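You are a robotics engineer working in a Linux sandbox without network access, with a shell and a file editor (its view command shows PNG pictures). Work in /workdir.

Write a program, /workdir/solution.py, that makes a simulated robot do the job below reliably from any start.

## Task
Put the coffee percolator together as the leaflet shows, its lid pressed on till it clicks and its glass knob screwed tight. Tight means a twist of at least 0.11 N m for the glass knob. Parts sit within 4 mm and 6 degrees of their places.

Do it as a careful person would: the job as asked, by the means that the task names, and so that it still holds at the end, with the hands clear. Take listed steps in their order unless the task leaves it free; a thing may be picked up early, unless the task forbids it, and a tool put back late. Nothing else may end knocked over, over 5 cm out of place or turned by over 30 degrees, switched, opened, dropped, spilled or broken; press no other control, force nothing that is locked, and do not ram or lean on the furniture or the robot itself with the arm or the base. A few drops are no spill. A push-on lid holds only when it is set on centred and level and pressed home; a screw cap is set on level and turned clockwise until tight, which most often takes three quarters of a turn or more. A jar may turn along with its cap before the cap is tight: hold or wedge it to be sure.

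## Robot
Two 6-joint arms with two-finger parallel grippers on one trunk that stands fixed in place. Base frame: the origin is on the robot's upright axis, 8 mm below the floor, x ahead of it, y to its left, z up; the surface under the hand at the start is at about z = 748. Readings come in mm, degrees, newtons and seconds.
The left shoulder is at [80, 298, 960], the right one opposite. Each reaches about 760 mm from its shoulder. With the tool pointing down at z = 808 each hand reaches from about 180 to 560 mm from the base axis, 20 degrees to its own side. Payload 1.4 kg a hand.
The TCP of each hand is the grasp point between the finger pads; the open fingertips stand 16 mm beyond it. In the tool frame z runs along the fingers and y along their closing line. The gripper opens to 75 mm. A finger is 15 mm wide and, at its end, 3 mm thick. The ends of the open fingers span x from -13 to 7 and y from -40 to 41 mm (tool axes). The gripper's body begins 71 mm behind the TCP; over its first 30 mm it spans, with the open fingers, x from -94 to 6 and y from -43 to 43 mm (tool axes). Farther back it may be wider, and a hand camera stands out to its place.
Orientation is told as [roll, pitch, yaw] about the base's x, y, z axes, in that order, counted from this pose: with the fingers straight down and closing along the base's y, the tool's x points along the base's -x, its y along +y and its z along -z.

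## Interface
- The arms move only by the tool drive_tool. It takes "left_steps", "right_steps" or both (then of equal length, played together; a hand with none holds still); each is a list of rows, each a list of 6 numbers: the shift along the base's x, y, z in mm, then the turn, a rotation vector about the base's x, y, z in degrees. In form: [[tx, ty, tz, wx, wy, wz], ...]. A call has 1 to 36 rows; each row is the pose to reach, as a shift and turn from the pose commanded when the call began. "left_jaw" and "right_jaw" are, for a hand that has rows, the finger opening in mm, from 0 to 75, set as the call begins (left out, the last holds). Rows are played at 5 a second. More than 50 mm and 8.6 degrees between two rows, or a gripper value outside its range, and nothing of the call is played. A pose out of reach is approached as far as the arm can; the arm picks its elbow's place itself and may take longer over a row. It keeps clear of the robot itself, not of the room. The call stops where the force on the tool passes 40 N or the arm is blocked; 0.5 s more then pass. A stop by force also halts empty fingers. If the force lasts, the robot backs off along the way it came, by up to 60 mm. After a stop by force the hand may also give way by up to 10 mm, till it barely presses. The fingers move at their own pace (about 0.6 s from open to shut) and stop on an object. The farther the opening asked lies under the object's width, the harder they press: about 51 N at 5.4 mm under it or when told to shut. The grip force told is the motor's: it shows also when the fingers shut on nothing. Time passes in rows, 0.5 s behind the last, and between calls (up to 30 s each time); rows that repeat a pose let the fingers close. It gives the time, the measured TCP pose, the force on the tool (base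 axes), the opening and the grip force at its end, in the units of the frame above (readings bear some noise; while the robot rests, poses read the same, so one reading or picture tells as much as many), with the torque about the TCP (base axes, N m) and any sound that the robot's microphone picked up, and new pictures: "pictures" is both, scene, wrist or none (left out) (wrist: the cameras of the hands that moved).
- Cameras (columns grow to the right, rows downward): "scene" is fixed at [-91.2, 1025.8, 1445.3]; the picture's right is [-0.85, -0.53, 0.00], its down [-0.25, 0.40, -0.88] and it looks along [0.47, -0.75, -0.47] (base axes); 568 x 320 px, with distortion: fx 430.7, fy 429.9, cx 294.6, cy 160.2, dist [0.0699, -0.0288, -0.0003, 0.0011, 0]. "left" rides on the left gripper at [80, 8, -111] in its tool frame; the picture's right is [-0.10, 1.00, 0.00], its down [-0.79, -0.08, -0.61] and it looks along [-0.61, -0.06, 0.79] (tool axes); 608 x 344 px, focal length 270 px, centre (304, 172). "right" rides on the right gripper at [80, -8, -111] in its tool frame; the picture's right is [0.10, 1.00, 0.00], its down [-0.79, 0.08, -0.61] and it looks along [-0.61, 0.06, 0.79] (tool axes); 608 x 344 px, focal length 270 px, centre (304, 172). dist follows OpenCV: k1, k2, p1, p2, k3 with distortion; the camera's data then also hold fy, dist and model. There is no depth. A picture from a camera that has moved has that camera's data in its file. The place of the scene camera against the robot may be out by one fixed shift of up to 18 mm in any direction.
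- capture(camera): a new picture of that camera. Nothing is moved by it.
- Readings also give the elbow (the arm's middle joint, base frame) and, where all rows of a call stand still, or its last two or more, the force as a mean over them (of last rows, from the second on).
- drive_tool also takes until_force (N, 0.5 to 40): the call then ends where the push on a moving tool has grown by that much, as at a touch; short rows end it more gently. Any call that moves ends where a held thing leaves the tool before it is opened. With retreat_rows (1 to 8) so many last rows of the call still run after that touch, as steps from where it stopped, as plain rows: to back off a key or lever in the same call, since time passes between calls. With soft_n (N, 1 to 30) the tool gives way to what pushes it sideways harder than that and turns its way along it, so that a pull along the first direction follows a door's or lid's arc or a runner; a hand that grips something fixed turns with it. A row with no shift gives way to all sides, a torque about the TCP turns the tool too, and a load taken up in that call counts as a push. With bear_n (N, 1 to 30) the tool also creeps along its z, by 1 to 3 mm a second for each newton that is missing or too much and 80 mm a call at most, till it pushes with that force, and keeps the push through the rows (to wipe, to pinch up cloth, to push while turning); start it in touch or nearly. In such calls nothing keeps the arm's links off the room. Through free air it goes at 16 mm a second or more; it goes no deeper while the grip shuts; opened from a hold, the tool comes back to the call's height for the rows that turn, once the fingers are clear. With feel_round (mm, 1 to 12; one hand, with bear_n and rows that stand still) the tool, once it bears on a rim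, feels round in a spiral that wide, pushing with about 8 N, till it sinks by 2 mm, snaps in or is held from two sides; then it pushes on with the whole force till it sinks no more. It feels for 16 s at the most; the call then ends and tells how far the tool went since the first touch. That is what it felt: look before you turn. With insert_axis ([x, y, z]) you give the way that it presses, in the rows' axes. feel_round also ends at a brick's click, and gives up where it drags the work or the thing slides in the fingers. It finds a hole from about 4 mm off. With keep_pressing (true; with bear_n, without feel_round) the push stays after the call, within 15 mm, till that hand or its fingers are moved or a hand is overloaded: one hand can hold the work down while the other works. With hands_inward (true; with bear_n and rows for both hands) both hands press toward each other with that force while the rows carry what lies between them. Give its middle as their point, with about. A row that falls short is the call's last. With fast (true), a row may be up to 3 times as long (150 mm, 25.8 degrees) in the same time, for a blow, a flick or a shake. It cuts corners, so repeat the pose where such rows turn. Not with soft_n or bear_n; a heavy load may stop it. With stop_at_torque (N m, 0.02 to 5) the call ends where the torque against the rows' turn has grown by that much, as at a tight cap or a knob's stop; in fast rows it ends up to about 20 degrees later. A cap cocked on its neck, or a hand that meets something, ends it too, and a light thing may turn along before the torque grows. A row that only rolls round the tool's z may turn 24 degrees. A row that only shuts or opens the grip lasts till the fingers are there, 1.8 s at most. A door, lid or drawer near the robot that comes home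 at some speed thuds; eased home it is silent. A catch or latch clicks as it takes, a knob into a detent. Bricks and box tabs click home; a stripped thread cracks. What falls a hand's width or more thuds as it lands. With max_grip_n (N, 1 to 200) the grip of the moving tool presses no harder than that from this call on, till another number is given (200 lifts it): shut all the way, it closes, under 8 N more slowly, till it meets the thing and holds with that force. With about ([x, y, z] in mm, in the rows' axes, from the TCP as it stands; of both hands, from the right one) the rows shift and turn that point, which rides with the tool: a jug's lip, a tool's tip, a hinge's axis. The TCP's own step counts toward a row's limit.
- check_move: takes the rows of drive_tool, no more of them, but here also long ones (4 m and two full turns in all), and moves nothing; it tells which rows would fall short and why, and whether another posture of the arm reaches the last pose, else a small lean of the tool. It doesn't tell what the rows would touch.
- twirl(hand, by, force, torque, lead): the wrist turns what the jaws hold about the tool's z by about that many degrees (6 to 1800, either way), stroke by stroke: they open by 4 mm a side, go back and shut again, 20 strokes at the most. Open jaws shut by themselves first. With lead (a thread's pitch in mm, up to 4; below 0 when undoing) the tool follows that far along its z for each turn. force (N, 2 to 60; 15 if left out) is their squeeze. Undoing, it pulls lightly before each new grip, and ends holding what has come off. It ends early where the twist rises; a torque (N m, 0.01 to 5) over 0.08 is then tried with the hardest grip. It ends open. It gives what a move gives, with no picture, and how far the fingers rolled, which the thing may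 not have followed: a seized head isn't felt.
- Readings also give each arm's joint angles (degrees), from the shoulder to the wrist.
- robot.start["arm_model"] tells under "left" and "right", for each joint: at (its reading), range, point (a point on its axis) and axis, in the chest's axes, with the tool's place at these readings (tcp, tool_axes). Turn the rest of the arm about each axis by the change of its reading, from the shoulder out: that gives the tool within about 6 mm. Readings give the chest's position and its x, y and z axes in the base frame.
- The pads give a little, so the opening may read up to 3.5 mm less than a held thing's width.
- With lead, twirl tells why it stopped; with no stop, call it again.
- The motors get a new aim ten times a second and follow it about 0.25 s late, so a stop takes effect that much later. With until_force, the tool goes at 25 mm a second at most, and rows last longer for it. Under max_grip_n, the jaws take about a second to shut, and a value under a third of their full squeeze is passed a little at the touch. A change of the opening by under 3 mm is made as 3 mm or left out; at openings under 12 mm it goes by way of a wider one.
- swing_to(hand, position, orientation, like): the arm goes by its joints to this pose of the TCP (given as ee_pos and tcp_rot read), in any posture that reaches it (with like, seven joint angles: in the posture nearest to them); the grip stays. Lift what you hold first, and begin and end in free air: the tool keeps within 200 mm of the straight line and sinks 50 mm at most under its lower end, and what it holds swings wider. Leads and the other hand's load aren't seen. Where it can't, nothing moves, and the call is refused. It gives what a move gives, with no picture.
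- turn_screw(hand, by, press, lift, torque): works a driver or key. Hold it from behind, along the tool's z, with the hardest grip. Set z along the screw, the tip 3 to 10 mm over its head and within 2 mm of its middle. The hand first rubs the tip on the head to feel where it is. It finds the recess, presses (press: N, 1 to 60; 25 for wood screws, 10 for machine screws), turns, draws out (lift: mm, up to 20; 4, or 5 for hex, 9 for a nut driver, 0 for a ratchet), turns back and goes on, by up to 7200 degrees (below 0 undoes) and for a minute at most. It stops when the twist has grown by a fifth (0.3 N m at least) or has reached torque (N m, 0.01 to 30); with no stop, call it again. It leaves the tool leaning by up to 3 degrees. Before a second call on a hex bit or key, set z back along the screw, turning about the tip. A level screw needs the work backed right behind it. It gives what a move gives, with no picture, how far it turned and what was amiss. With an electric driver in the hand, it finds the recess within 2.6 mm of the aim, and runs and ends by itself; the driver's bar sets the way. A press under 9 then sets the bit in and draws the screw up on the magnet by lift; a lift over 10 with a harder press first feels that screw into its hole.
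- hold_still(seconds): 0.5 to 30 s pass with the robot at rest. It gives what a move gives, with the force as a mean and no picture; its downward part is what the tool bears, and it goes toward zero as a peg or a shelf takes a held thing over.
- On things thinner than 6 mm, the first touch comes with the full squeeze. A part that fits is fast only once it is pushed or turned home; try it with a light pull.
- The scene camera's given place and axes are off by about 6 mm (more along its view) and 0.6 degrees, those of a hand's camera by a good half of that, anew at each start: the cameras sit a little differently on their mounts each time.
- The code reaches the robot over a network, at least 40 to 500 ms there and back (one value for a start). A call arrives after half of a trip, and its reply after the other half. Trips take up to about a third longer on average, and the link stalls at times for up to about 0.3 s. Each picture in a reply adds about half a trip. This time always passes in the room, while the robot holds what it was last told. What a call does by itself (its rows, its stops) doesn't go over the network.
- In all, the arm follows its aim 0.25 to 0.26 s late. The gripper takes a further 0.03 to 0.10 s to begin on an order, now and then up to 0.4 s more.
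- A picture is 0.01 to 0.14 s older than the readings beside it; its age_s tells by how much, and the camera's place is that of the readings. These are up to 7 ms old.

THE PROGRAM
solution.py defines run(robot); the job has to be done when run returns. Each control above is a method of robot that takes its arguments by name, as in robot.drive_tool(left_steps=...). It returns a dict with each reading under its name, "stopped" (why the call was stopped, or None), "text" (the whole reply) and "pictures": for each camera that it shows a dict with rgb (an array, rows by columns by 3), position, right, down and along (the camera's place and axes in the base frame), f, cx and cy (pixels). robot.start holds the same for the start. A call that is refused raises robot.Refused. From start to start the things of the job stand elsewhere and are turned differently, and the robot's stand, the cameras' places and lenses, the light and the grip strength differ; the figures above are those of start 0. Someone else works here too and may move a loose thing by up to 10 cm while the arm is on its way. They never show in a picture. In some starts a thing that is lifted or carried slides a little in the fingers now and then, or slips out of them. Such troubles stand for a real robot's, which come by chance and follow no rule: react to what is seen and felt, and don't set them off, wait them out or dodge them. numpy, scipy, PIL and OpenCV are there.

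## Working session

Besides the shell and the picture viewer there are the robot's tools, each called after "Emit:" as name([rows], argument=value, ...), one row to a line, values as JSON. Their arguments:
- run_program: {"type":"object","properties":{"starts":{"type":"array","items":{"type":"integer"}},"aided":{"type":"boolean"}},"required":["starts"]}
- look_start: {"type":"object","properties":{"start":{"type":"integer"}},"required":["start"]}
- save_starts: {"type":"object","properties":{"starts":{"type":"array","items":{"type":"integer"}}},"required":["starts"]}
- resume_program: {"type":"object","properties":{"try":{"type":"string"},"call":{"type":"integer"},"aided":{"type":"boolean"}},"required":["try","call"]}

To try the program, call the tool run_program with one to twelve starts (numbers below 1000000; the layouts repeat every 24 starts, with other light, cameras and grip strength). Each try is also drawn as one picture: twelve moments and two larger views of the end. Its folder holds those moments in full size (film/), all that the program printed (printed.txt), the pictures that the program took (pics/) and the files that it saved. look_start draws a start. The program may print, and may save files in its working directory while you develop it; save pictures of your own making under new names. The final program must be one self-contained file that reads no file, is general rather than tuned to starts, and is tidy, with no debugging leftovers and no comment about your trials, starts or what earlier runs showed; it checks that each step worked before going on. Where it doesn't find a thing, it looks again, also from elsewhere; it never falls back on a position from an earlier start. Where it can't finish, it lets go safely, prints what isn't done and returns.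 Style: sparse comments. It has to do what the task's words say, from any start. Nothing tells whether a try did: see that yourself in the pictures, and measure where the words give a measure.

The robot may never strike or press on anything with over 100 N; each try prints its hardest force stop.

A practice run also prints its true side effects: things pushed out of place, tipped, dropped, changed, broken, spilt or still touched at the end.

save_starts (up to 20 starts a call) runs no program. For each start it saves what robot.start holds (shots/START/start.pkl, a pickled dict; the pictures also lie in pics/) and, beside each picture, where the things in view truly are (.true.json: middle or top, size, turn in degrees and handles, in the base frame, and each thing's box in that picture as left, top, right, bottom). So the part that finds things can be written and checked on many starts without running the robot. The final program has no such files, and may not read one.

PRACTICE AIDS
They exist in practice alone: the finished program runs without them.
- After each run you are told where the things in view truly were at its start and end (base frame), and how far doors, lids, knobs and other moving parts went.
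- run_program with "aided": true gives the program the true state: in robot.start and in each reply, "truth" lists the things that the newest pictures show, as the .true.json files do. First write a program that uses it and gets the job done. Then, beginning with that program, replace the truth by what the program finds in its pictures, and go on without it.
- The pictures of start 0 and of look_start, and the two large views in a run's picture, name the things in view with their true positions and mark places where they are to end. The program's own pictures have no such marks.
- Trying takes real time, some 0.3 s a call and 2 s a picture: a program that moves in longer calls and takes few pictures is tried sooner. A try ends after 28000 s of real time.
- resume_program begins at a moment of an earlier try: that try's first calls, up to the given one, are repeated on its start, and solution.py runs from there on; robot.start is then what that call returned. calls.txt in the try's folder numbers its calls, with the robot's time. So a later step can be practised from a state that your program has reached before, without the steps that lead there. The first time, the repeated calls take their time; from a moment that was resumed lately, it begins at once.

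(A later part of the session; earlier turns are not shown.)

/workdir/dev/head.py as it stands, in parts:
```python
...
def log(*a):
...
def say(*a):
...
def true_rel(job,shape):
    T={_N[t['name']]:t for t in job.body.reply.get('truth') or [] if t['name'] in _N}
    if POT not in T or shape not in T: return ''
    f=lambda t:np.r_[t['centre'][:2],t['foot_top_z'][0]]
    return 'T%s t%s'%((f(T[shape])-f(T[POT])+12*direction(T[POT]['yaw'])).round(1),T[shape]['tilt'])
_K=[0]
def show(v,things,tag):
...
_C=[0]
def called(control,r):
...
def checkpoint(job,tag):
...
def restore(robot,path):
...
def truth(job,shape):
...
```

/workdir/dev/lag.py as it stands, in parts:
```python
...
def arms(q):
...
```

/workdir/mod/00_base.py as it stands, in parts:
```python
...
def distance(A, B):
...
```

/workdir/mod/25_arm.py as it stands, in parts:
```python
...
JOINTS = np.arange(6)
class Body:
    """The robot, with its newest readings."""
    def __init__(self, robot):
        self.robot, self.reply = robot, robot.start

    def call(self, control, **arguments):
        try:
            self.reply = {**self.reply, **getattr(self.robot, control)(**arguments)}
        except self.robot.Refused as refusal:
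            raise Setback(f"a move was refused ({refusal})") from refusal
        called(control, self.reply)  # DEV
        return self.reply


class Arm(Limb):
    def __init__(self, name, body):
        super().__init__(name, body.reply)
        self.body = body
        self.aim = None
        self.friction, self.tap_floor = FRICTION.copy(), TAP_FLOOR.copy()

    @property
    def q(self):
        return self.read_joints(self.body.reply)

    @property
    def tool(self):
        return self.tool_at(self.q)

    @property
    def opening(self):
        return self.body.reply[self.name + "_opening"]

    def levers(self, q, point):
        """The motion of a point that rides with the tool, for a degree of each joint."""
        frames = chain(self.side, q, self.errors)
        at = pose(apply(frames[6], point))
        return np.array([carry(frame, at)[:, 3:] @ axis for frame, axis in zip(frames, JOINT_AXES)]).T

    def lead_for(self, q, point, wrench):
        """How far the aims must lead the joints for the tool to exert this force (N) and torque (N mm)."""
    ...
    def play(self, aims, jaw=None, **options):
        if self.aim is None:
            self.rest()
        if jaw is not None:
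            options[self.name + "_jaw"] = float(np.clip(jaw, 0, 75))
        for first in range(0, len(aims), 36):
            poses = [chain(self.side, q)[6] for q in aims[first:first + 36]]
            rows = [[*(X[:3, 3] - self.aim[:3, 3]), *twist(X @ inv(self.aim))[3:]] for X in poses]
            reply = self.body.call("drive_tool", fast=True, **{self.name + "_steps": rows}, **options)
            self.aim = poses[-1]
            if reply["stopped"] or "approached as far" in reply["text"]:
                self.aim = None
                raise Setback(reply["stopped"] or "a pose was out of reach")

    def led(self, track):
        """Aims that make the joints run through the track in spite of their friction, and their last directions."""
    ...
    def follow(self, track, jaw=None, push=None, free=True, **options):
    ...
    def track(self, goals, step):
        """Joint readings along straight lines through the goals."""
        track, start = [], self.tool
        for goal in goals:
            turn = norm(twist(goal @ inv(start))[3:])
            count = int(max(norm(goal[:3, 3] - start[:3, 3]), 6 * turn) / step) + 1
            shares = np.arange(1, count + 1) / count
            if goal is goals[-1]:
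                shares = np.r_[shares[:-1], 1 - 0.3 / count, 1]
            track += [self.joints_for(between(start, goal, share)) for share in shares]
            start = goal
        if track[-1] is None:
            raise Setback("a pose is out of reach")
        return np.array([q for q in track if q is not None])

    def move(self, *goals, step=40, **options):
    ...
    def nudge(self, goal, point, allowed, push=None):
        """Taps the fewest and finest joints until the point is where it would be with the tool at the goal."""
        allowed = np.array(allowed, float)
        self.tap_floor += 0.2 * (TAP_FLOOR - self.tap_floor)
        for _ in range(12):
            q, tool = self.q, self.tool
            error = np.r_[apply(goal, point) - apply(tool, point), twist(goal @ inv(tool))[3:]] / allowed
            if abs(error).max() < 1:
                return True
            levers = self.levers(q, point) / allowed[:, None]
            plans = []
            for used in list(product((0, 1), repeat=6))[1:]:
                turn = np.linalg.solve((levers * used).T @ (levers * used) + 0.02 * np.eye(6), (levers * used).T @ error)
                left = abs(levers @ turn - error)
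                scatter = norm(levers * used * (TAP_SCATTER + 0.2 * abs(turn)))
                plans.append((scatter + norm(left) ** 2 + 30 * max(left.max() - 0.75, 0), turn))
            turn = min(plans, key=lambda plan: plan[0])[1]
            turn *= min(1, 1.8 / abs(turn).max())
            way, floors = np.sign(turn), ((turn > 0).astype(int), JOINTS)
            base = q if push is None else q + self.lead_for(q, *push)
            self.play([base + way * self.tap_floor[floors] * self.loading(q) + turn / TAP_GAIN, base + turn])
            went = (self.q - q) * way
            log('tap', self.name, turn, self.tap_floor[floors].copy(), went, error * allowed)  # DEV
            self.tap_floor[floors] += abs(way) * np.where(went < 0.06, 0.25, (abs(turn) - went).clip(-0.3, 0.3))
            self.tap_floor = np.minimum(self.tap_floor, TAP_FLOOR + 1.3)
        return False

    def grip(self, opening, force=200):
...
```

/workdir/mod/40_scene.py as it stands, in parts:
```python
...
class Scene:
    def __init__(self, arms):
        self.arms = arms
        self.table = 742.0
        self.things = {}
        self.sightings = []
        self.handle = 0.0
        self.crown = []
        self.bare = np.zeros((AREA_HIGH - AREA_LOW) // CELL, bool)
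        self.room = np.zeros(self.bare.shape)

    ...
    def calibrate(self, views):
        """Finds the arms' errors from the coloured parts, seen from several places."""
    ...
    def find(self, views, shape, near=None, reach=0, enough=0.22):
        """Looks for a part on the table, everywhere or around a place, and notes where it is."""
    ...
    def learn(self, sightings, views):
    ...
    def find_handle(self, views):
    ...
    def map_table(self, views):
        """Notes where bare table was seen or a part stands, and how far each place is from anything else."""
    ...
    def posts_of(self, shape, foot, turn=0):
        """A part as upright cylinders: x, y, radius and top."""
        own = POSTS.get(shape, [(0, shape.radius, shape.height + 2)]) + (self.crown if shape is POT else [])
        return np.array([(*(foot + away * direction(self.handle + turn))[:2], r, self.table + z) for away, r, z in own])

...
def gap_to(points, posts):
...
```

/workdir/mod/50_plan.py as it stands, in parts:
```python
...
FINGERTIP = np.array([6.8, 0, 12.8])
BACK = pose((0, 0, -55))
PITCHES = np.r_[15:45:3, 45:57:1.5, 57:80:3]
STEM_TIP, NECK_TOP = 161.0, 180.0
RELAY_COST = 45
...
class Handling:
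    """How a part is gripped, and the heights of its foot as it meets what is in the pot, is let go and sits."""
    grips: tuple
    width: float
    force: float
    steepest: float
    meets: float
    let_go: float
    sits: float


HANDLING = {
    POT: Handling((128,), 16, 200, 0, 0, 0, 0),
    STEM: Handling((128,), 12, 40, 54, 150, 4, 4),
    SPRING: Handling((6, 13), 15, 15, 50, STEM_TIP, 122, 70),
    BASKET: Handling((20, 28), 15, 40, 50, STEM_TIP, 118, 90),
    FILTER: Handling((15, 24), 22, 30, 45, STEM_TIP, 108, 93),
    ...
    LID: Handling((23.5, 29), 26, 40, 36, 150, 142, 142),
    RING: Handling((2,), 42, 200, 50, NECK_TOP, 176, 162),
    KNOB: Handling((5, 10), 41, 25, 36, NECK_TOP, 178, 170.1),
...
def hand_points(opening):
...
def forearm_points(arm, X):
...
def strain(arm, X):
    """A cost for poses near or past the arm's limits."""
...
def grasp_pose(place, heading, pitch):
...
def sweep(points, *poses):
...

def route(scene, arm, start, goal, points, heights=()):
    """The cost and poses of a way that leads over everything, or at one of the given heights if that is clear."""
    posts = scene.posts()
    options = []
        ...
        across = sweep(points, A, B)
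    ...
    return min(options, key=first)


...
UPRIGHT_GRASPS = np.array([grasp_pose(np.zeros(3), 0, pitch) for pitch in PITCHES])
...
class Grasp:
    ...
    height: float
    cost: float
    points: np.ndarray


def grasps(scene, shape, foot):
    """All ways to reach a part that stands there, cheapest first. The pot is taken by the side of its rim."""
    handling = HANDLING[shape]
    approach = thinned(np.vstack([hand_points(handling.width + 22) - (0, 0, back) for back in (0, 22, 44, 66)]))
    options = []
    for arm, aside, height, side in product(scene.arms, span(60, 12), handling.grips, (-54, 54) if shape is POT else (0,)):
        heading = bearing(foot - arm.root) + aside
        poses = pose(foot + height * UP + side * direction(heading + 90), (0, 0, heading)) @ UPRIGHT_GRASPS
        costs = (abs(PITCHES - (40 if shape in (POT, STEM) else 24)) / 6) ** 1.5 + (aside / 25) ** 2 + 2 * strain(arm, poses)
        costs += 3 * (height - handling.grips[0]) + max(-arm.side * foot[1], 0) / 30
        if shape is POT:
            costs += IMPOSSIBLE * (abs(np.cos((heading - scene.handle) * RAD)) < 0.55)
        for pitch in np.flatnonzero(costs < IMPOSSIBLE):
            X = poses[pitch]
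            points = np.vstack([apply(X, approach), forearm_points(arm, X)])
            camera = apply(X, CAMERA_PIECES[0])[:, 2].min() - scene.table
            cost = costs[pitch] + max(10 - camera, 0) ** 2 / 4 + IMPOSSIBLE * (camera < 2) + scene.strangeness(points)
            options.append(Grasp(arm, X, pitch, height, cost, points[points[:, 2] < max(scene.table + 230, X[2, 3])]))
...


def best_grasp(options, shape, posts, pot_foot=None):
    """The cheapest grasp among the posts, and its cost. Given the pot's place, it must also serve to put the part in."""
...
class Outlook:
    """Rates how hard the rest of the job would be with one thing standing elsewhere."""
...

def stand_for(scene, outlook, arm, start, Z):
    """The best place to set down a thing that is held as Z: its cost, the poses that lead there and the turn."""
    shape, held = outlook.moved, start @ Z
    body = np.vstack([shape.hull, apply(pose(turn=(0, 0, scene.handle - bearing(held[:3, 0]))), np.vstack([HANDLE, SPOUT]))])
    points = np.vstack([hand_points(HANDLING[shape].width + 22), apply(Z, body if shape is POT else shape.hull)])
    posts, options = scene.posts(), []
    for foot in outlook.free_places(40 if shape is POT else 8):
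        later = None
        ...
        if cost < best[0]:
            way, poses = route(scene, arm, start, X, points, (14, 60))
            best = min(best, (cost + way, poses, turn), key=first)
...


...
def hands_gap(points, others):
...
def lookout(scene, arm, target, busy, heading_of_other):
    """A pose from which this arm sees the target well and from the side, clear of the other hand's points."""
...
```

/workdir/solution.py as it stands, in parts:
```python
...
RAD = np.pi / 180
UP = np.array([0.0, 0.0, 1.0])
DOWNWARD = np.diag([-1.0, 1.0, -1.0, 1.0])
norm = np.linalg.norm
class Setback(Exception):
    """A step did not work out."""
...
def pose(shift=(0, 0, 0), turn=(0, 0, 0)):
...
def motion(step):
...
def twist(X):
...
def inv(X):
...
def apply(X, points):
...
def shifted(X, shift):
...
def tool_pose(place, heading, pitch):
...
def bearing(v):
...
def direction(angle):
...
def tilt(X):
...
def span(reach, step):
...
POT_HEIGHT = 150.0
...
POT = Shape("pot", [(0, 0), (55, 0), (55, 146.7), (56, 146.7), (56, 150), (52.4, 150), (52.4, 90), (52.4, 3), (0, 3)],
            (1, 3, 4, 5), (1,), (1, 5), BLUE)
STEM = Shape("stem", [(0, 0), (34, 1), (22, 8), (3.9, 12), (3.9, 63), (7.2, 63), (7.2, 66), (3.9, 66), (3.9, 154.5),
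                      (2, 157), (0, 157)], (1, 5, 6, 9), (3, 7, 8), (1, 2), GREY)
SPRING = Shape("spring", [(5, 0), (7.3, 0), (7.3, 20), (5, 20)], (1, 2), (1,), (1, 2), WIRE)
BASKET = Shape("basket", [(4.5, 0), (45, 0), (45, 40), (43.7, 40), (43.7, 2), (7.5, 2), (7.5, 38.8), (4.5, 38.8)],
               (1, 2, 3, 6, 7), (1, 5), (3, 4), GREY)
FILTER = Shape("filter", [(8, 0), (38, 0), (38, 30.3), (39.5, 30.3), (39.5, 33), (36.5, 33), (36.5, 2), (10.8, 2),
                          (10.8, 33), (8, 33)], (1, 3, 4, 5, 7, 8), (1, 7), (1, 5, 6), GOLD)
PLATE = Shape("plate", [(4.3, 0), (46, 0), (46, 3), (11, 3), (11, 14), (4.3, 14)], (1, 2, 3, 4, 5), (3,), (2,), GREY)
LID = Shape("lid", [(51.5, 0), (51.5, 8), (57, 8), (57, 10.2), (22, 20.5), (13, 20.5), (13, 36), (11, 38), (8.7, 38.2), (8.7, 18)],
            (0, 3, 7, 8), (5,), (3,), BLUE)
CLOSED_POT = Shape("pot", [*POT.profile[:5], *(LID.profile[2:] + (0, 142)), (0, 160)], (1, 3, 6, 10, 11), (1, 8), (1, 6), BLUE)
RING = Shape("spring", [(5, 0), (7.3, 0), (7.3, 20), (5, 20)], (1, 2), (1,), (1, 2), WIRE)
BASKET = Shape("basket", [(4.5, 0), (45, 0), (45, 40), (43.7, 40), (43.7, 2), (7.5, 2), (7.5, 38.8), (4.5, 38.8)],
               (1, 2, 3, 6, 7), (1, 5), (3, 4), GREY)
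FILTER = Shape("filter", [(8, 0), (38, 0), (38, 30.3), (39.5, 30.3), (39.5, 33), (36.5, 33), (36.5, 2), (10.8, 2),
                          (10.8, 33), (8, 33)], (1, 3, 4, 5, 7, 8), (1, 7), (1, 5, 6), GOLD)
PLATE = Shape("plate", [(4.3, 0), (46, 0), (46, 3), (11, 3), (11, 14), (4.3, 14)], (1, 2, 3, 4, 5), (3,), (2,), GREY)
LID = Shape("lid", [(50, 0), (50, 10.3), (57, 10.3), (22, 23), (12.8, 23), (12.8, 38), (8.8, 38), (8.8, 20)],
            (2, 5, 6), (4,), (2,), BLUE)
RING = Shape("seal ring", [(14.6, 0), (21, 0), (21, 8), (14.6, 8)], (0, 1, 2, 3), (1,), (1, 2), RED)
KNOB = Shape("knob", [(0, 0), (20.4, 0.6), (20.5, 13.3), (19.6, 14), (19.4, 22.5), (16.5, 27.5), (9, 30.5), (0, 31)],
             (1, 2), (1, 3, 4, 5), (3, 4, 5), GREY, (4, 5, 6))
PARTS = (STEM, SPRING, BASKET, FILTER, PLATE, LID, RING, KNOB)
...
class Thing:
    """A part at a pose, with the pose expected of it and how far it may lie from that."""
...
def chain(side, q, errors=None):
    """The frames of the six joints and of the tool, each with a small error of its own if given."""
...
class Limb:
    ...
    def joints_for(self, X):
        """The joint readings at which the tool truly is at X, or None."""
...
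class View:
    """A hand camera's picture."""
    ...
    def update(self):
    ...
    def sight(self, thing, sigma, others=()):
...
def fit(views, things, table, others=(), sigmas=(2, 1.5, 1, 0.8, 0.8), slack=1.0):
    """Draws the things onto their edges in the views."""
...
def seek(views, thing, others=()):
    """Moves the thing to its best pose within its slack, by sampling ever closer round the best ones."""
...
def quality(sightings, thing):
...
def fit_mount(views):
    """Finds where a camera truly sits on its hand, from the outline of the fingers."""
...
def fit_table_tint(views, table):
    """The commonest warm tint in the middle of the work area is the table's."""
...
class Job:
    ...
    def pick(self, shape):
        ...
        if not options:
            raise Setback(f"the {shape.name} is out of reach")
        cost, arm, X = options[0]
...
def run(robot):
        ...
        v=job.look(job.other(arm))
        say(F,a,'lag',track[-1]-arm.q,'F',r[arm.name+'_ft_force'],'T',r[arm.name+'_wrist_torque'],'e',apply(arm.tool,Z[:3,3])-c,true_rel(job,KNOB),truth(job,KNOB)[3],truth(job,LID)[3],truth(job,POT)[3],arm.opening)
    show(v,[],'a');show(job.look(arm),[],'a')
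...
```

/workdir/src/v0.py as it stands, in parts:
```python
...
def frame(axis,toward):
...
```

```bash
cd /workdir && cp mod/60_job.py dev/old_job.txt && python3 - <<'E'
import re
def sub(f,a,b,n=1):
    s=open(f).read(); assert s.count(a)>=1,(f,a); assert n==0 or s.count(a)==n,(f,a,s.count(a)); open(f,'w').write(s.replace(a,b))
f='mod/25_arm.py'
sub(f,'''        self.robot, self.reply = robot, robot.start
''','''        self.robot, self.reply = robot, robot.start
        self.heard = ""
''')
sub(f,'''            self.reply = {**self.reply, **getattr(self.robot, control)(**arguments)}
''','''            reply = getattr(self.robot, control)(**arguments)
''')
sub(f,'''        called(control, self.reply)  # DEV
''','''        self.reply = {**self.reply, **reply}
        self.heard += str(reply.get("heard", ""))
        called(control, reply)  # DEV
''')
sub(f,'''        for first in range(0, len(aims), 36):
            poses = [chain(self.side, q)[6] for q in aims[first:first + 36]]''','''        for k in range(0, len(aims), 36):
            poses = [chain(self.side, q)[6] for q in aims[k:k + 36]]''')
sub(f,'''            shares = np.arange(1, count + 1) / count
            if goal is goals[-1]:
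                shares = np.r_[shares[:-1], 1 - 0.3 / count, 1]
''','''            shares = np.r_[np.arange(1, count), count - 0.3, count] / count
''')
sub(f,"min(plans, key=lambda plan: plan[0])","min(plans, key=first)")
sub(f,'''    def levers(self, q, point):''','''    @property
    def squeeze(self):
        return self.body.reply[self.name + "_grasp_force"]

    def levers(self, q, point):''')
f='mod/50_plan.py'
sub(f,"PITCHES = np.r_[15:45:3, 45:57:1.5, 57:80:3]","PITCHES = np.r_[15:45:3, 45:54:1.5, 54:60:0.75, 60:80:3]")
sub(f,'''    sits: float

''','''    sits: float
    jaw: float = 0

''')
sub(f,"RING: Handling((2,), 42, 200, 50, NECK_TOP, 176, 162),","RING: Handling((2,), 42, 200, 50, NECK_TOP, 176, 162, jaw=38),")
sub(f,'''    cost: float
    points: np.ndarray


def grasps(scene, shape, foot):
    """All ways to reach a part that stands there, cheapest first. The pot is taken by the side of its rim."""
''','''    cost: float
    points: np.ndarray
    pull: np.ndarray = None


def grasps(scene, shape, foot):
    """All ways to get at a part that stands there, cheapest first. A plate too far off is pulled in by its edge."""
    options = reaches(scene, shape, foot, HANDLING[shape].grips)
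    if shape is PLATE and not options:
        inward = direction(bearing(min((arm.root - foot for arm in scene.arms), key=norm)))
        options = reaches(scene, shape, foot + 40 * inward, (3,))
        for grasp in options:
            grasp.pull = 55 * inward
            grasp.points = np.vstack([grasp.points, grasp.points + grasp.pull])
            grasp.cost += 2 * RELAY_COST
    return options


def reaches(scene, shape, foot, heights):
''')
sub(f,"span(60, 12), handling.grips, (-54, 54) if shape is POT else (0,))","span(60, 12), heights, (-WALL, WALL) if shape is POT else (0,))")
sub(f,"STEM_TIP, NECK_TOP = 161.0, 180.0","STEM_TIP, TUBE_TOP, NECK_TOP, WALL = 161.0, 129.0, 180.0, 54.0")
sub(f,"IMPOSSIBLE * (camera < 2)","IMPOSSIBLE * (camera < 1)")
E
cat > mod/60_job.py <<'E'
# ---------------------------------------------------------------- handling things on the table

SURVEY = ((-35, 250, 1005, 5, 0), (-38, 400, 1005, 15, 0), (-5, 400, 1005, 15, 0), (-20, 440, 990, 20, -20))
SEARCH_ORDER = (POT, LID, FILTER, RING, BASKET, PLATE, STEM, KNOB, SPRING)
POT_WEIGHT = 4.5


class Hold:
    """A part between the shut fingers. Z is its pose in the tool frame."""

    def __init__(self, arm, thing, tool, height):
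        self.arm, self.shape, self.height, self.taken_at = arm, thing.shape, height, arm.tool
        seen = inv(tool) @ thing.X
        x, y, z = apply(seen, height * UP)
        aside = np.sign(y) * WALL * (self.shape is POT)
        self.Z = pose((x, aside, z), (0, np.arctan2(seen[0, 2], seen[2, 2]) / RAD, 0)) @ pose(-height * UP)

    @property
    def foot(self):
        return self.Z[:3, 3]

    @property
    def support(self):
        return (self.foot, POT_WEIGHT * UP) if self.shape is POT else None

    @property
    def firm(self):
        return self.arm.squeeze > 0.4 and 2 < self.arm.opening < HANDLING[self.shape].width + 3

    def tool_for(self, foot, turn=0, lean=0):
        return pose(foot, (0, 0, bearing(foot - self.arm.root) + turn)) @ pose(turn=(0, -lean, 0)) @ inv(self.Z)


class Worker:
    def __init__(self, robot):
        self.body = Body(robot)
        self.arms = [Arm(name, self.body) for name in ("left", "right")]
        self.scene = Scene(self.arms)
        self.hold = None

    def other(self, arm):
        return self.arms[arm is self.arms[0]]

    def look(self, arm):
        view = View(self.body.call("capture", camera=arm.name), arm, self.other(arm))
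        log('view', arm.name, self.body.reply, [(a.errors.copy(), a.mount, a.table_tint) for a in self.arms], self.scene.table)  # DEV
        return view

    def bulk(self, arm, jaw=None):
        points = hand_points(round(max(arm.opening, jaw or 0)))
        if self.hold and self.hold.arm is arm:
            points = np.vstack([points, apply(self.hold.Z, self.hold.shape.hull)])
        return points

    def make_room(self, arm, poses, jaw=None):
        other = self.other(arm)
        needed = np.vstack([sweep(self.bulk(arm, jaw), arm.tool, *poses), forearm_points(arm, poses[-1])])
        taken = np.vstack([apply(other.tool, self.bulk(other)), forearm_points(other, other.tool)])
        if hands_gap(taken, needed) < 35 and not (self.hold and self.hold.arm is other):
            self.park(other)

    def leave_pot(self, arm):
        pot = self.scene.things.get(POT)
        if pot and norm((arm.tool[:3, 3] - pot.foot)[:2]) < 40:
            rise = self.scene.posts_of(POT, pot.foot)[:, 3].max() + 15 - apply(arm.tool, self.bulk(arm))[:, 2].min()
            if rise > 0:
                arm.move(shifted(arm.tool, rise * UP), step=12, free=False)

    def travel(self, arm, goal, jaw=None, then=()):
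        if distance(arm.tool, goal) > 12:
            self.leave_pot(arm)
            cost, poses = route(self.scene, arm, arm.tool, goal, self.bulk(arm, jaw))
            if cost > 100: say('  route cost', arm.name, cost)  # DEV
            self.make_room(arm, [*poses, *then], jaw)
            arm.move(*poses, jaw=jaw)

    def park(self, arm):
        home = tool_pose((270, 350 * arm.side, 1000), 8 * arm.side, 8)
        if distance(arm.tool, home) > 25:
            self.leave_pot(arm)
            arm.move(*route(self.scene, arm, arm.tool, home, self.bulk(arm))[1])

    def survey(self, wanted, swing=0):
        """Looks over the table with both hands, finds the wanted things and, from them, the arms' errors."""
        scene, views = self.scene, []
        for arm in self.arms:
            self.park(arm)
        for arm in self.arms:
            arm.move(tool_pose((290, 300 * arm.side, 1000), 0, 4), jaw=75)
            own = [self.look(arm)]
            for angle, away, height, pitch, aside in SURVEY:
                place = arm.root + away * direction((angle + swing) * arm.side) + height * UP
                arm.move(tool_pose(place, (angle + swing + aside) * arm.side, pitch), jaw=0)
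                own.append(self.look(arm))
            arm.move(tool_pose((270, 350 * arm.side, 1000), 8 * arm.side, 8), jaw=40)
            own.append(self.look(arm))
            if not scene.sightings:
                fit_mount(own)
                for view in own:
                    view.update()
                fit_table_tint(own, scene.table)
            views += own
        fresh = not scene.sightings
        for _ in range(2 * fresh):
            scene.calibrate(views)
        known, scene.things = scene.things, {}
        for shape in SEARCH_ORDER:
            if shape in wanted and (found := scene.find(views, shape)):
                scene.sightings = [s for s in scene.sightings if not (fresh and s.thing.shape is shape)]
                scene.learn(found, views)
        scene.things = {**known, **scene.things}
        if POT not in scene.things:
            raise Setback("the pot was not found")
        scene.find_handle(views)
        scene.map_table(views)
        say('table', scene.table, 'handle', scene.handle, truth(self, POT))  # DEV

    def close_in(self, shape, grasp, jaw):
        """Brings the fingers to a part on the table by sight. Returns the part and the tool's pose as seen."""
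        scene, arm, noted = self.scene, grasp.arm, self.scene.things[shape]
        say(shape.name, arm.name, 'cost', grasp.cost, 'pitch', PITCHES[grasp.pitch], 'h', grasp.height, 't', self.body.reply['clock'])  # DEV
        self.travel(arm, grasp.X @ BACK, jaw, then=[grasp.X])
        thing, views = Thing(shape, noted.X, (4, 4, 2.5, 0.3, 0.3, 1), False), [self.look(arm)]
        seek(views, thing, scene.others(shape))
        for step in range(5):
            found = fit(views, [thing], scene.table, scene.others(shape), slack=0.7)
            goal = shifted(grasp.X, thing.foot - noted.foot) @ inv(motion(views[-1].station.fix))
            error = apply(goal, FINGERTIP) - apply(arm.tool, FINGERTIP)
            show(views[-1], [thing], 'pick')  # DEV
            say(' pick', qs(found), thing.foot - noted.foot, error)  # DEV
            if quality(found[-1:], thing) < 0.45:
                scene.things.pop(shape)
                raise Setback(f"the {shape.name} is not where it was")
            if abs(error).max() < 1.5 or step == 4:
                return thing, views[-1].tool
            if step == 0:
                arm.move(goal @ pose((0, 0, -30)), shifted(goal, 2 * UP), step=15)
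            arm.nudge(goal, FINGERTIP, (1.2, 1.2, 1, 1.5, 1.5, 5))
            views[1:] = [self.look(arm)]

    def lift(self, arm, thing, tool, height, by):
        handling = HANDLING[thing.shape]
        arm.grip(handling.jaw, handling.force)
        self.hold = Hold(arm, thing, tool, height)
        say(' grip', arm.opening, arm.squeeze)  # DEV
        if self.hold.firm:
            arm.move(shifted(arm.tool, by), step=8, push=self.hold.support, free=False)
        if not self.hold.firm:
            raise Setback(f"the fingers missed the {thing.shape.name}")
        return self.hold

    def take(self, shape, grasp):
        thing, tool = self.close_in(shape, grasp, HANDLING[shape].width + 22)
        self.scene.things.pop(shape)
        return self.lift(grasp.arm, thing, tool, grasp.height, 14 * UP + 3 * direction(bearing(grasp.arm.root - thing.foot)))

    def let_go(self, gap=12):
        arm, shape = self.hold.arm, self.hold.shape
        self.hold = None
        arm.play([arm.q])
        arm.grip(HANDLING[shape].width + gap)

    def set_down(self, tool):
        hold = self.hold
        hold.arm.move(shifted(tool, 3 * UP), step=6, push=hold.support, free=False)
        hold.arm.move(shifted(tool, -1.5 * UP), step=3, free=False)
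        foot = apply(hold.arm.tool, hold.foot)
        self.let_go(22)
        self.scene.things[hold.shape] = Thing(hold.shape, pose((*foot[:2], self.scene.table)))
        hold.arm.move(hold.arm.tool @ BACK, step=15)

    def confirm(self, arm, shape):
        scene, views = self.scene, [self.look(arm)]
        thing = Thing(shape, scene.things[shape].X, (5, 5, 2, 0.3, 0.3, 1), False)
        seek(views, thing, scene.others(shape))
        found = fit(views, [thing], scene.table, scene.others(shape), slack=0.3)
        show(views[-1], [thing], 'confirm')  # DEV
        say(' confirm', qs(found), thing.foot - scene.things[shape].foot, truth(self, shape))  # DEV
        if quality(found, thing) < 0.5:
            raise Setback(f"the {shape.name} did not end up where it was put")
        scene.things[shape] = Thing(shape, pose((*thing.foot[:2], scene.table)))

    def pull_in(self, shape, grasp):
        arm = grasp.arm
        grasp.X = shifted(grasp.X, 2 * UP)
        self.close_in(shape, grasp, 0)
        touching = shifted(arm.tool, -3 * UP)
        arm.move(touching, shifted(touching, grasp.pull), step=6, push=(FINGERTIP, -3 * UP))
        arm.move(arm.tool @ BACK, step=15)
        self.scene.things[shape].X = shifted(self.scene.things[shape].X, grasp.pull)
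        self.confirm(arm, shape)

    def rearrange(self, shape, gain):
        """Stands a thing elsewhere if that makes the rest of the job easier by at least this much."""
        scene, thing = self.scene, self.scene.things[shape]
        effort, grasp = best_grasp(grasps(scene, shape, thing.foot), shape, scene.posts([shape]))
        if grasp is None:
            return False
        if grasp.pull is not None:
            self.pull_in(shape, grasp)
            return True
        arm, outlook = grasp.arm, Outlook(scene, shape)
        now = outlook.cost(thing.foot)
        say('rearrange?', shape.name, now, effort)  # DEV
        if now < gain or now < gain + effort / 2 + stand_for(outlook, shifted(grasp.X, 14 * UP), Hold(arm, thing, grasp.X, grasp.height))[0]:
            return False
        hold = self.take(shape, grasp)
        cost, poses, turn = stand_for(outlook, arm.tool, hold)
        if poses is None:
            raise Setback(f"there is no room for the {shape.name}")
        say(' stand', cost, (poses[-1] @ hold.Z)[:3, 3], turn, len(poses))  # DEV
        self.make_room(arm, poses)
        arm.move(*poses, step=25, push=hold.support)
        scene.handle += turn * (shape is POT)
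        self.set_down(shifted(poses[-1], -14 * UP))
        self.confirm(arm, shape)
        return True

    def clear_way(self, shape, options):
        """Moves aside one part that is in the way of the best grasp."""
        scene = self.scene
        grasp = best_grasp(options, shape, scene.posts([shape, *PARTS]))[1]
        return grasp is not None and any(
            gap_to(grasp.points, scene.posts_of(other.shape, other.foot)) < 10 and self.rearrange(other.shape, 20)
            for other in scene.others(shape) if other.shape is not POT)

    def fetch(self, shape):
        scene = self.scene
        for _ in range(6):
            options = grasps(scene, shape, scene.things[shape].foot)
            cost, grasp = best_grasp(options, shape, scene.posts([shape]), scene.things[POT].foot)
            if cost < RELAY_COST + 15 or not (self.clear_way(shape, options) or self.rearrange(shape, 20)):
                if grasp is not None:
                    return self.take(shape, grasp)
                break
        raise Setback(f"the {shape.name} is out of reach")

    def free_hands(self):
        """Puts back what is held, and leaves the hand open."""
        hold = self.hold
        if hold is None:
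            return
        pot = self.scene.things.get(POT)
        in_pot = [pot is not None and norm((X[:3, 3] - pot.foot)[:2]) < 40 for X in (hold.taken_at, hold.arm.tool)]
        if hold.firm and not in_pot[0]:
            self.travel(hold.arm, shifted(hold.taken_at, 14 * UP))
            self.set_down(hold.taken_at)
        else:
            self.let_go()


E
cat > mod/70_assemble.py <<'E'
# ---------------------------------------------------------------- putting it together

LID_LEAN = 5.0
TIGHT = 0.17
TRIAL_SHIFTS = np.vstack([np.zeros((2, 3)), 1.2 * direction([0, 180, 90, 270]), 2.2 * direction([45, 225, 135, 315])])


class Assembler(Worker):
    def __init__(self, robot):
        super().__init__(robot)
        self.done, self.fetched = [], []
        self.axis = np.zeros(3)
        self.tube = np.zeros(3)
        self.clicked = False

    @property
    def pot_foot(self):
        return self.scene.things[POT].foot

    def watch(self, arm, *poses):
        """Posts the other hand where it sees the pot from the side while this one works through the poses."""
        helper, busy = self.other(arm), sweep(self.bulk(arm, 60), poses[0], *poses)
        self.travel(helper, lookout(self.scene, helper, self.pot_foot + POT_HEIGHT * UP, busy, bearing(self.pot_foot - arm.root)), 75)

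    def see_pot(self, arm, cover=()):
        """Pictures from both hands, brought into line by the pot, and the pot where this arm's readings put it."""
        views, pots = [self.look(arm), self.look(self.other(arm))], []
        for view in views:
            pot = Thing(CLOSED_POT if LID in self.done else POT, pose(self.pot_foot), (3, 3, 2, 0.4, 0.4, 1), False, POT_HEIGHT)
            seek([view], pot, cover)
            if quality(fit([view], [pot], 0, cover, slack=0.01), pot) < 0.4:
                show(view, [pot], 'nopot')  # DEV
                raise Setback("the pot is not where it was")
            pots.append(pot)
        views[0].station.slack = (0.01,) * 6
        views[1].shift(pots[0].top - pots[1].top)
        self.scene.things[POT] = Thing(POT, pose((*(pots[0].top + pots[1].top)[:2] / 2, self.scene.table)))
        return views, pots[0]

    def see_held(self):
        hold = self.hold
        held = Thing(hold.shape, hold.arm.tool @ hold.Z, (3, 0.6, 3, 0.6, 4, 1), False, hold.height + 4)
        views, pot = self.see_pot(hold.arm, [held])
        seek(views, held, [pot])
        found = fit(views, [pot, held], 0)
        report(self, 'held', views, pot, held, found)  # DEV
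        if not hold.firm:
            raise Setback(f"the {hold.shape.name} slipped out")
        hold.Z = inv(views[0].tool) @ held.X
        return pot, held

    def see_seated(self, arm, shape):
        """The pot, the part in or on it, and the stem."""
        axis = self.axis * (HANDLING[shape].meets == STEM_TIP or shape is STEM)
        seat = pose(axis + HANDLING[shape].sits * UP)
        views, pot = self.see_pot(arm, [Thing(shape, shifted(seat, self.pot_foot))])
        stem = Thing(STEM, pot.X @ pose(self.axis + HANDLING[STEM].sits * UP), (3, 3, 0.7, 0.2, 0.2, 1), False, STEM.height)
        below = [Thing(other, pot.X @ pose(self.axis + HANDLING[other].sits * UP)) for other in self.done[1:]]
        results = []
        for rise, slack in ((0, (2, 2, 2, 1, 1, 1)), *((rise, (2, 2, 5, 4, 4, 1)) for rise in range(5, 45, 12))):
            part = stem if shape is STEM else Thing(shape, shifted(pot.X @ seat, rise * UP), slack, False, shape.height / 2)
            others = [pot] if shape is STEM else [pot, stem, *below]
            seek(views, part, others)
            found = fit(views, [part], 0, others, slack=0.01)
            results.append((quality(found, part), part))
            report(self, 'seat', views, pot, part, found)  # DEV
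            if results[-1][0] > 0.6:
                break
        match, part = max(results, key=first)
        if match < 0.45:
            raise Setback(f"the {shape.name} is not to be seen in its place")
        if shape in (SPRING, BASKET, FILTER, PLATE):
            seek(views, stem, [pot, part, *below])
            found = fit(views, [stem], 0, [pot, part, *below], slack=0.01)
            report(self, 'stem', views, pot, stem, found)  # DEV
        self.axis = apply(inv(pot.X), stem.top) * (1, 1, 0)
        if shape is BASKET:
            self.tube = apply(inv(pot.X), part.top) * (1, 1, 0)
        return pot, part, stem

    def look_in(self):
        """Brings the better placed hand over the pot, as upright as it can be, and returns its arm."""
        foot = self.pot_foot
        arm = min(self.arms, key=lambda arm: max(norm((foot - arm.root)[:2]), 500) + norm(foot - arm.tool[:3, 3]) / 100)
        poses = pose(foot + (self.scene.crown_top + 35) * UP, (0, 0, bearing(foot - arm.root))) @ UPRIGHT_GRASPS
        X = poses[np.argmin(strain(arm, poses) + PITCHES / 2)]
        self.watch(arm, X, shifted(X, -70 * UP))
        self.travel(arm, X)
        arm.grip(60)
        return arm

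    def retake(self, arm, thing, height, lift):
        """Grips a part again that is in or on the pot."""
        X = grasp_pose(apply(thing.X, height * UP), bearing(thing.foot - arm.root), tilt(arm.tool @ DOWNWARD))
        arm.grip(HANDLING[thing.shape].width + 16)
        arm.move(X, step=12)
        arm.nudge(X, FINGERTIP, (0.8, 0.8, 1.2, 1, 1, 6))
        return self.lift(arm, thing, arm.tool, height, lift * UP)

    def align(self, aim, gap=6.0, lean=0.0):
        """Holds the part's foot that far over a point of the pot, on the line along which the shoulder lowers it."""
        hold, arm = self.hold, self.hold.arm
        for _ in range(6):
            pot, held = self.see_held()
            rising = arm.levers(arm.q, hold.foot)[:3, 1]
            rising = rising / rising[2]
            goal = hold.tool_for(apply(pot.X, aim) + gap * rising, lean=lean)
            error, askew = apply(goal, hold.foot) - held.foot, twist(goal @ inv(arm.tool))[3:5]
            if norm(error - error[2] * rising) < 0.75 and abs(error[2]) < 2.5 and norm(askew) < 2:
                break
            if norm(error) > 12:
                arm.move(goal, step=10)
            arm.nudge(goal, hold.foot, (0.45, 0.45, 2, 1.2, 1.2, 8))
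        return pot, gap - error[2]

    def dip(self, depth):
        """Lowers the part by the shoulder alone, so that no other joint slips."""
        arm = self.hold.arm
        turn = -depth / arm.levers(arm.q, self.hold.foot)[2, 1]
        arm.follow(arm.q + np.outer((1 / 3, 2 / 3, 1), turn * (JOINTS == 1)), free=False)

    def engage(self, aim, depth):
        """Slips the held part over a tip in the pot, and makes sure that it went on by this depth."""
        for shift in TRIAL_SHIFTS:
            gap = self.align(aim + shift)[1]
            self.dip(gap + 8)
            pot, held = self.see_held()
            if apply(inv(pot.X), held.foot)[2] < aim[2] - depth:
                return pot
            self.dip(-8)
        raise Setback(f"the {self.hold.shape.name} does not go on")

    def put_stem(self, hold):
        pot = self.see_held()[0]
        above, inside = (hold.tool_for(apply(pot.X, height * UP)) for height in (160, 9))
        hold.arm.move(above, inside, step=15)
        self.stand_stem(pot, np.zeros(3))

    def stand_stem(self, pot, aim):
        hold = self.hold
        hold.arm.nudge(hold.tool_for(pot.top + aim + (8 - POT_HEIGHT) * UP), hold.foot, (0.5, 0.5, 2, 1, 1, 8))
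        self.dip(6)
        self.axis = np.zeros(3)

    def thread(self, hold):
        pot = self.see_held()[0]
        if hold.shape is FILTER:
            self.align(self.axis + STEM_TIP * UP)
            self.dip(12)
            pot = self.engage(self.tube + TUBE_TOP * UP, 3)
        else:
            pot = self.engage(self.axis + STEM_TIP * UP, 3.5)
        hold.arm.move(hold.tool_for(apply(pot.X, self.axis + HANDLING[hold.shape].let_go * UP)), step=6, free=False)

    def put_lid(self, hold):
        """Dips the near side of the skirt in first, draws it against the wall, levels the lid and presses."""
        arm, out = hold.arm, direction(bearing(self.pot_foot - hold.arm.root))
        pot, gap = self.align(2.5 * out + POT_HEIGHT * UP, 10, LID_LEAN)
        self.body.heard = ""
        self.dip(gap + 3)
        steps = [hold.tool_for(apply(pot.X, height * UP), lean=lean) for height, lean in ((146, 4), (142, 0))]
        arm.move(*steps, step=4, push=(hold.foot, -1.2 * out - 3 * UP))
        q = arm.q
        for force in (10, 16, 22, 28, 34):
            arm.play([q + arm.lead_for(q, FINGERTIP, -(force - less) * UP) for less in (4, 2, 0, 0)])
            say(' press', force, self.body.reply[arm.name + '_ft_force'], self.body.heard)  # DEV
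            if "snap" in self.body.heard or "click" in self.body.heard:
                self.clicked = True
                break
        arm.play([q + arm.lead_for(q, FINGERTIP, -force * share * UP) for share in (0.6, 0.3, 0)])

    def put_ring(self, hold):
        self.dip(self.align(NECK_TOP * UP, 5)[1] + 5)

    def put_knob(self, hold):
        self.dip(self.align(NECK_TOP * UP, 5)[1] + 7)

    def put_in(self, hold):
        arm, handling = hold.arm, HANDLING[hold.shape]
        above, inside = (hold.tool_for(self.pot_foot + height * UP) for height in (self.scene.crown_top + 25, handling.let_go))
        self.watch(arm, above, inside)
        self.travel(arm, above)
        self.watch(arm, above, inside)
        checkpoint(self, 'over pot')  # DEV
        {STEM: self.put_stem, LID: self.put_lid, RING: self.put_ring, KNOB: self.put_knob}.get(hold.shape, self.thread)(hold)
        self.scene.crown_top = max(self.scene.crown_top, handling.let_go + hold.shape.height + 2)
        if hold.shape is not KNOB:
            self.let_go()

    def settle(self, shape):
        """Checks that the part sits in its place and the stem in the middle, and mends what doesn't."""
        handling, aim = HANDLING[shape], np.zeros(3)
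        for attempt in range(6):
            arm = self.look_in()
            pot, part, stem = self.see_seated(arm, shape)
            seat = inv(pot.X) @ part.X
            if seat[2, 3] > handling.sits + 3 or tilt(seat) > 4 or (shape is LID and not self.clicked):
                self.put_in(self.retake(arm, part, handling.grips[0], 8))
            elif handling.sits < HANDLING[LID].sits and norm(self.axis) > (1.5 if shape is STEM else 2.3) + 0.15 * attempt:
                aim = (aim - 0.6 * self.axis) * (attempt > 0)
                self.retake(arm, stem, 144, 5)
                self.stand_stem(pot, aim)
                self.let_go()
            else:
                return
        raise Setback(f"the {shape.name} does not sit right")

    def twist_knob(self, foot, start, end, force):
        """Turns the held knob about its own axis while pressing on it, and returns the torque that was read."""
        hold, arm = self.hold, self.hold.arm
        track = [arm.joints_for(hold.tool_for(foot, turn)) for turn in np.linspace(start, end, 3 + int(abs(end - start) / 5))[1:]]
        if any(q is None for q in track):
            raise Setback("the knob is out of reach")
        aims = arm.led(np.array(track))[0]
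        arm.play([q + arm.lead_for(q, hold.foot, -force * UP) for q in (arm.q, *aims, aims[-1], aims[-1])])
        say(' twist', start, end, force, self.body.reply[arm.name + '_wrist_torque'], track[-1] - arm.q)  # DEV
        return self.body.reply[arm.name + "_wrist_torque"][2]

    def screw_tight(self):
        hold, arm = self.hold, self.hold.arm
        pot, knob = self.see_held()
        turns = [turn for turn in range(45, -46, -15) if strain(arm, hold.tool_for(knob.foot, turn)) < 15]
        now, loose = 0, []
        for _ in range(1100 // (turns[0] - turns[-1])):
            left = apply(inv(pot.X), knob.foot)[2] - HANDLING[KNOB].sits
            for turn in [turn for turn in turns if turn < now and (left < 2.2 or turn in (0, turns[-1]))]:
                torque, now = self.twist_knob(knob.foot, now, turn, 6), turn
                if left > 2.2 or len(loose) < 3 or torque < np.median(loose) + 0.09:
                    loose.append(torque)
                elif self.twist_knob(apply(arm.tool, hold.foot), now - 2, now - 10, 14) > np.median(loose) + TIGHT:
                    self.let_go(17)
                    return
            self.let_go(17)
            foot, now = apply(arm.tool, hold.foot), turns[0]
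            arm.move(*(hold.tool_for(foot, turn) for turn in turns[-2::-1]), step=100)
            pot, knob, _ = self.see_seated(arm, KNOB)
            arm.nudge(hold.tool_for(knob.foot, now), hold.foot, (1, 1, 1.5, 2, 2, 8))
            arm.grip(0, HANDLING[KNOB].force)
            self.hold = hold
        raise Setback("the knob does not get tight")

    def fit_part(self, shape):
        if shape in self.scene.things:
            hold = self.fetch(shape)
            self.fetched.append(shape)
            self.put_in(hold)
        elif self.hold:  # DEV
            self.put_in(self.hold)  # DEV
        if shape not in self.fetched:
            raise Setback(f"the {shape.name} was not found")
        if shape is KNOB:
            if self.hold is None:
                arm = self.look_in()
                self.retake(arm, self.see_seated(arm, KNOB)[1], HANDLING[KNOB].grips[0], 0)
            self.screw_tight()
        checkpoint(self, 'settle')  # DEV
        self.settle(shape)

    def stand_pot(self):
        if not self.rearrange(POT, 12) and self.clear_way(POT, grasps(self.scene, POT, self.pot_foot)):
            self.rearrange(POT, 12)

    def assemble(self):
        for shape in (POT, *PARTS):
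            if shape in self.done or shape is POT and self.fetched: continue  # DEV
            for attempt, swing in enumerate((0, 0, -14, 12, -7)):
                try:
                    if attempt or not self.scene.things:
                        self.free_hands()
                        self.survey([shape for shape in SEARCH_ORDER if shape not in self.done], swing)
                    checkpoint(self, shape.name)  # DEV
                    if shape is POT:
                        self.stand_pot()
                    else:
                        self.fit_part(shape)
                        self.done.append(shape)
                    break
                except Setback as trouble:
                    print(f"Setback: {trouble}")
                    say('SETBACK', trouble)  # DEV
            else:
                return

    def withdraw(self):
        for step in (self.free_hands, lambda: self.park(self.arms[0]), lambda: self.park(self.arms[1])):
            try:
                step()
            except Setback as trouble:
                print(f"Setback: {trouble}")


def run(robot):
    assembler = Assembler(robot)
    assembler = resumed(robot) or assembler  # DEV
    assembler.assemble()
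    assembler.withdraw()
    missing = [shape.name for shape in PARTS if shape not in assembler.done]
    print("Not fitted: " + ", ".join(missing) if missing else "The percolator is assembled.")
    finish(assembler)  # DEV
E
python3 - <<'E'
def sub(f,a,b,n=1):
    s=open(f).read(); assert s.count(a)>=1,(f,a); assert n==0 or s.count(a)==n,(f,a,s.count(a)); open(f,'w').write(s.replace(a,b))
f='/workdir/mod/40_scene.py'
sub(f,"        self.crown = []\n","        self.crown_top = POT_HEIGHT\n")
sub(f,"(self.crown if shape is POT else [])","[(0, 25, self.crown_top)] * (shape is POT)")
f='/workdir/mod/50_plan.py'
sub(f,'''def stand_for(scene, outlook, arm, start, Z):
    """The best place to set down a thing that is held as Z: its cost, the poses that lead there and the turn."""
    shape, held = outlook.moved, start @ Z
''','''def stand_for(outlook, start, hold):
    """The best place to set down a held thing: its cost, the poses that lead to just above it, and the turn."""
    scene, shape, arm, Z = outlook.scene, hold.shape, hold.arm, hold.Z
    held = start @ Z
''')
sub(f,"    posts, options = scene.posts(), []\n    for foot","    posts, options = scene.posts([shape]), []\n    for foot")
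sub(f,"route(scene, arm, start, X, points, (14, 60))","route(scene, arm, start, X, points, (14, 60), [shape])")
sub(f,'''def route(scene, arm, start, goal, points, heights=()):
    """The cost and poses of a way that leads over everything, or at one of the given heights if that is clear."""
    posts = scene.posts()''','''def route(scene, arm, start, goal, points, heights=(), but=()):
    """The cost and poses of a way that leads over everything, or at one of the given heights if that is clear."""
    posts = scene.posts(but)''')
f='/workdir/mod/70_assemble.py'
sub(f,'''    assembler = Assembler(robot)
    assembler = resumed(robot) or assembler  # DEV
''','''    assembler = Assembler(robot)
''')
sub(f,'''        pot = self.see_held()[0]
        if hold.shape is FILTER:''','''        if hold.shape is FILTER:''')
f='/workdir/dev/head.py'
sub(f,"12*direction(T[POT]['yaw'])","13.3*direction(T[POT]['yaw'])")
open(f,'a').write('''
def qs(found): return [(round(float(s.quality),2),s.count) for s in found]
def report(job,tag,views,pot,part,found):
    for v in views: show(v,[pot,part],tag)
    rel=inv(pot.X)@part.X
    say(' '+tag,part.shape.name[:4],rel[:3,3].round(1),'t%.1f'%tilt(rel),qs(found),true_rel(job,part.shape),true_rel(job,STEM) if tag=='held' and part.shape in(SPRING,BASKET,FILTER,PLATE) else '')
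def finish(job):
    say('END',[s.name for s in job.done],job.body.reply['clock'],_C[0])
_A=Assembler
def _make(robot):
    import os
    if robot.start['clock']>0:
        job=restore(robot,open('/workdir/resume.txt').read().strip())
        job.body.call('hold_still',seconds=.5)
        return job
    return _A(robot)
_run=run
def run(robot):
    global Assembler
    Assembler=_make
    try: _run(robot)
    except Exception:
        import traceback;say(traceback.format_exc());raise
''')
E
cat > dev/ed.py <<'E'
def sub(f,a,b,n=1):
    import glob
    f=glob.glob('/workdir/mod/%s*'%f)[0] if f[0].isdigit() else f
    s=open(f).read(); assert s.count(a)>=1,(f,a); assert n==0 or s.count(a)==n,(f,a,s.count(a)); open(f,'w').write(s.replace(a,b))
E
sh build.sh && wc -l solution.py
```

```text
1888 solution.py
```

Emit:
run_program(starts=[8], aided=true)

```text
start 8: the program ran to its end; ended at 836 s after 503 calls; force stops 0; side effects: none; picture: runs/026_start8/film.png
truly, at the start (base frame, mm): percolator pot middle [609.0, 73.0, 810.0], turned 8.0 degrees; pump stem middle [650.0, 308.0, 813.0], turned 147.0 degrees; stem spring middle [603.0, 181.0, 745.0], turned -1.0 degrees; coffee basket middle [465.0, 257.0, 755.0], turned -85.0 degrees; mesh filter middle [336.0, 222.0, 751.0], turned -120.0 degrees; spreader plate middle [610.0, -95.0, 742.0], turned -108.0 degrees; seal ring middle [328.0, 19.0, 739.0], turned 153.0 degrees; percolator lid middle [450.0, -207.0, 754.0], turned 79.0 degrees; glass knob middle [363.0, 131.0, 750.0], turned 2.0 degrees; cover thumb nut middle [363.0, 506.0, 741.0], turned -88.0 degrees; panel cover middle [539.0, 456.0, 766.0], turned 2.0 degrees; cover thumb nut middle [360.0, 581.0, 741.0],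 turned -88.0 degrees
truly, at the end (base frame, mm): percolator pot middle [478.0, 43.0, 810.0], turned 19.0 degrees; pump stem middle [469.0, 58.0, 824.0], turned 106.0 degrees; coffee basket middle [465.0, 257.0, 755.0], turned -85.0 degrees; mesh filter middle [336.0, 222.0, 751.0], turned -120.0 degrees; spreader plate middle [610.0, -95.0, 742.0], turned -108.0 degrees; seal ring middle [328.0, 19.0, 739.0], turned 153.0 degrees; percolator lid middle [450.0, -207.0, 754.0], turned 79.0 degrees; glass knob middle [363.0, 131.0, 750.0], turned 2.0 degrees; rubber grommet middle [417.0, -412.0, 741.0], turned -88.0 degrees; rubber grommet middle [418.0, -464.0, 741.0], turned -88.0 degrees; burner thumb nut middle [420.0, -521.0, 741.0], turned -88.0 degrees; large burner cap middle [501.0, -398.0, 739.0], turned -88.0 degrees; leaflet middle [846.0, 83.0, 868.0], turned -84.0 degrees; large flame ring middle [499.0, -487.0, 739.0], turned -88.0 degrees; large burner head middle [502.0, -575.0, 746.0], turned -88.0 degrees; panel cover middle [539.0, 456.0, 766.0], turned 2.0 degrees
Setback: the pot is not where it was
Setback: the pot is not where it was
Setback: the pot is not where it was
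Setback: the pot is not where it was
Setback: the fingers missed the spring
Setback: a pose is out of reach
Setback: a pose is out of reach
Setback: a pose is out of reach
Setback: a pose is out of reach
Setback: a pose is out of reach
Not fitted: spring, basket, filter, plate, lid, seal ring, knob
```

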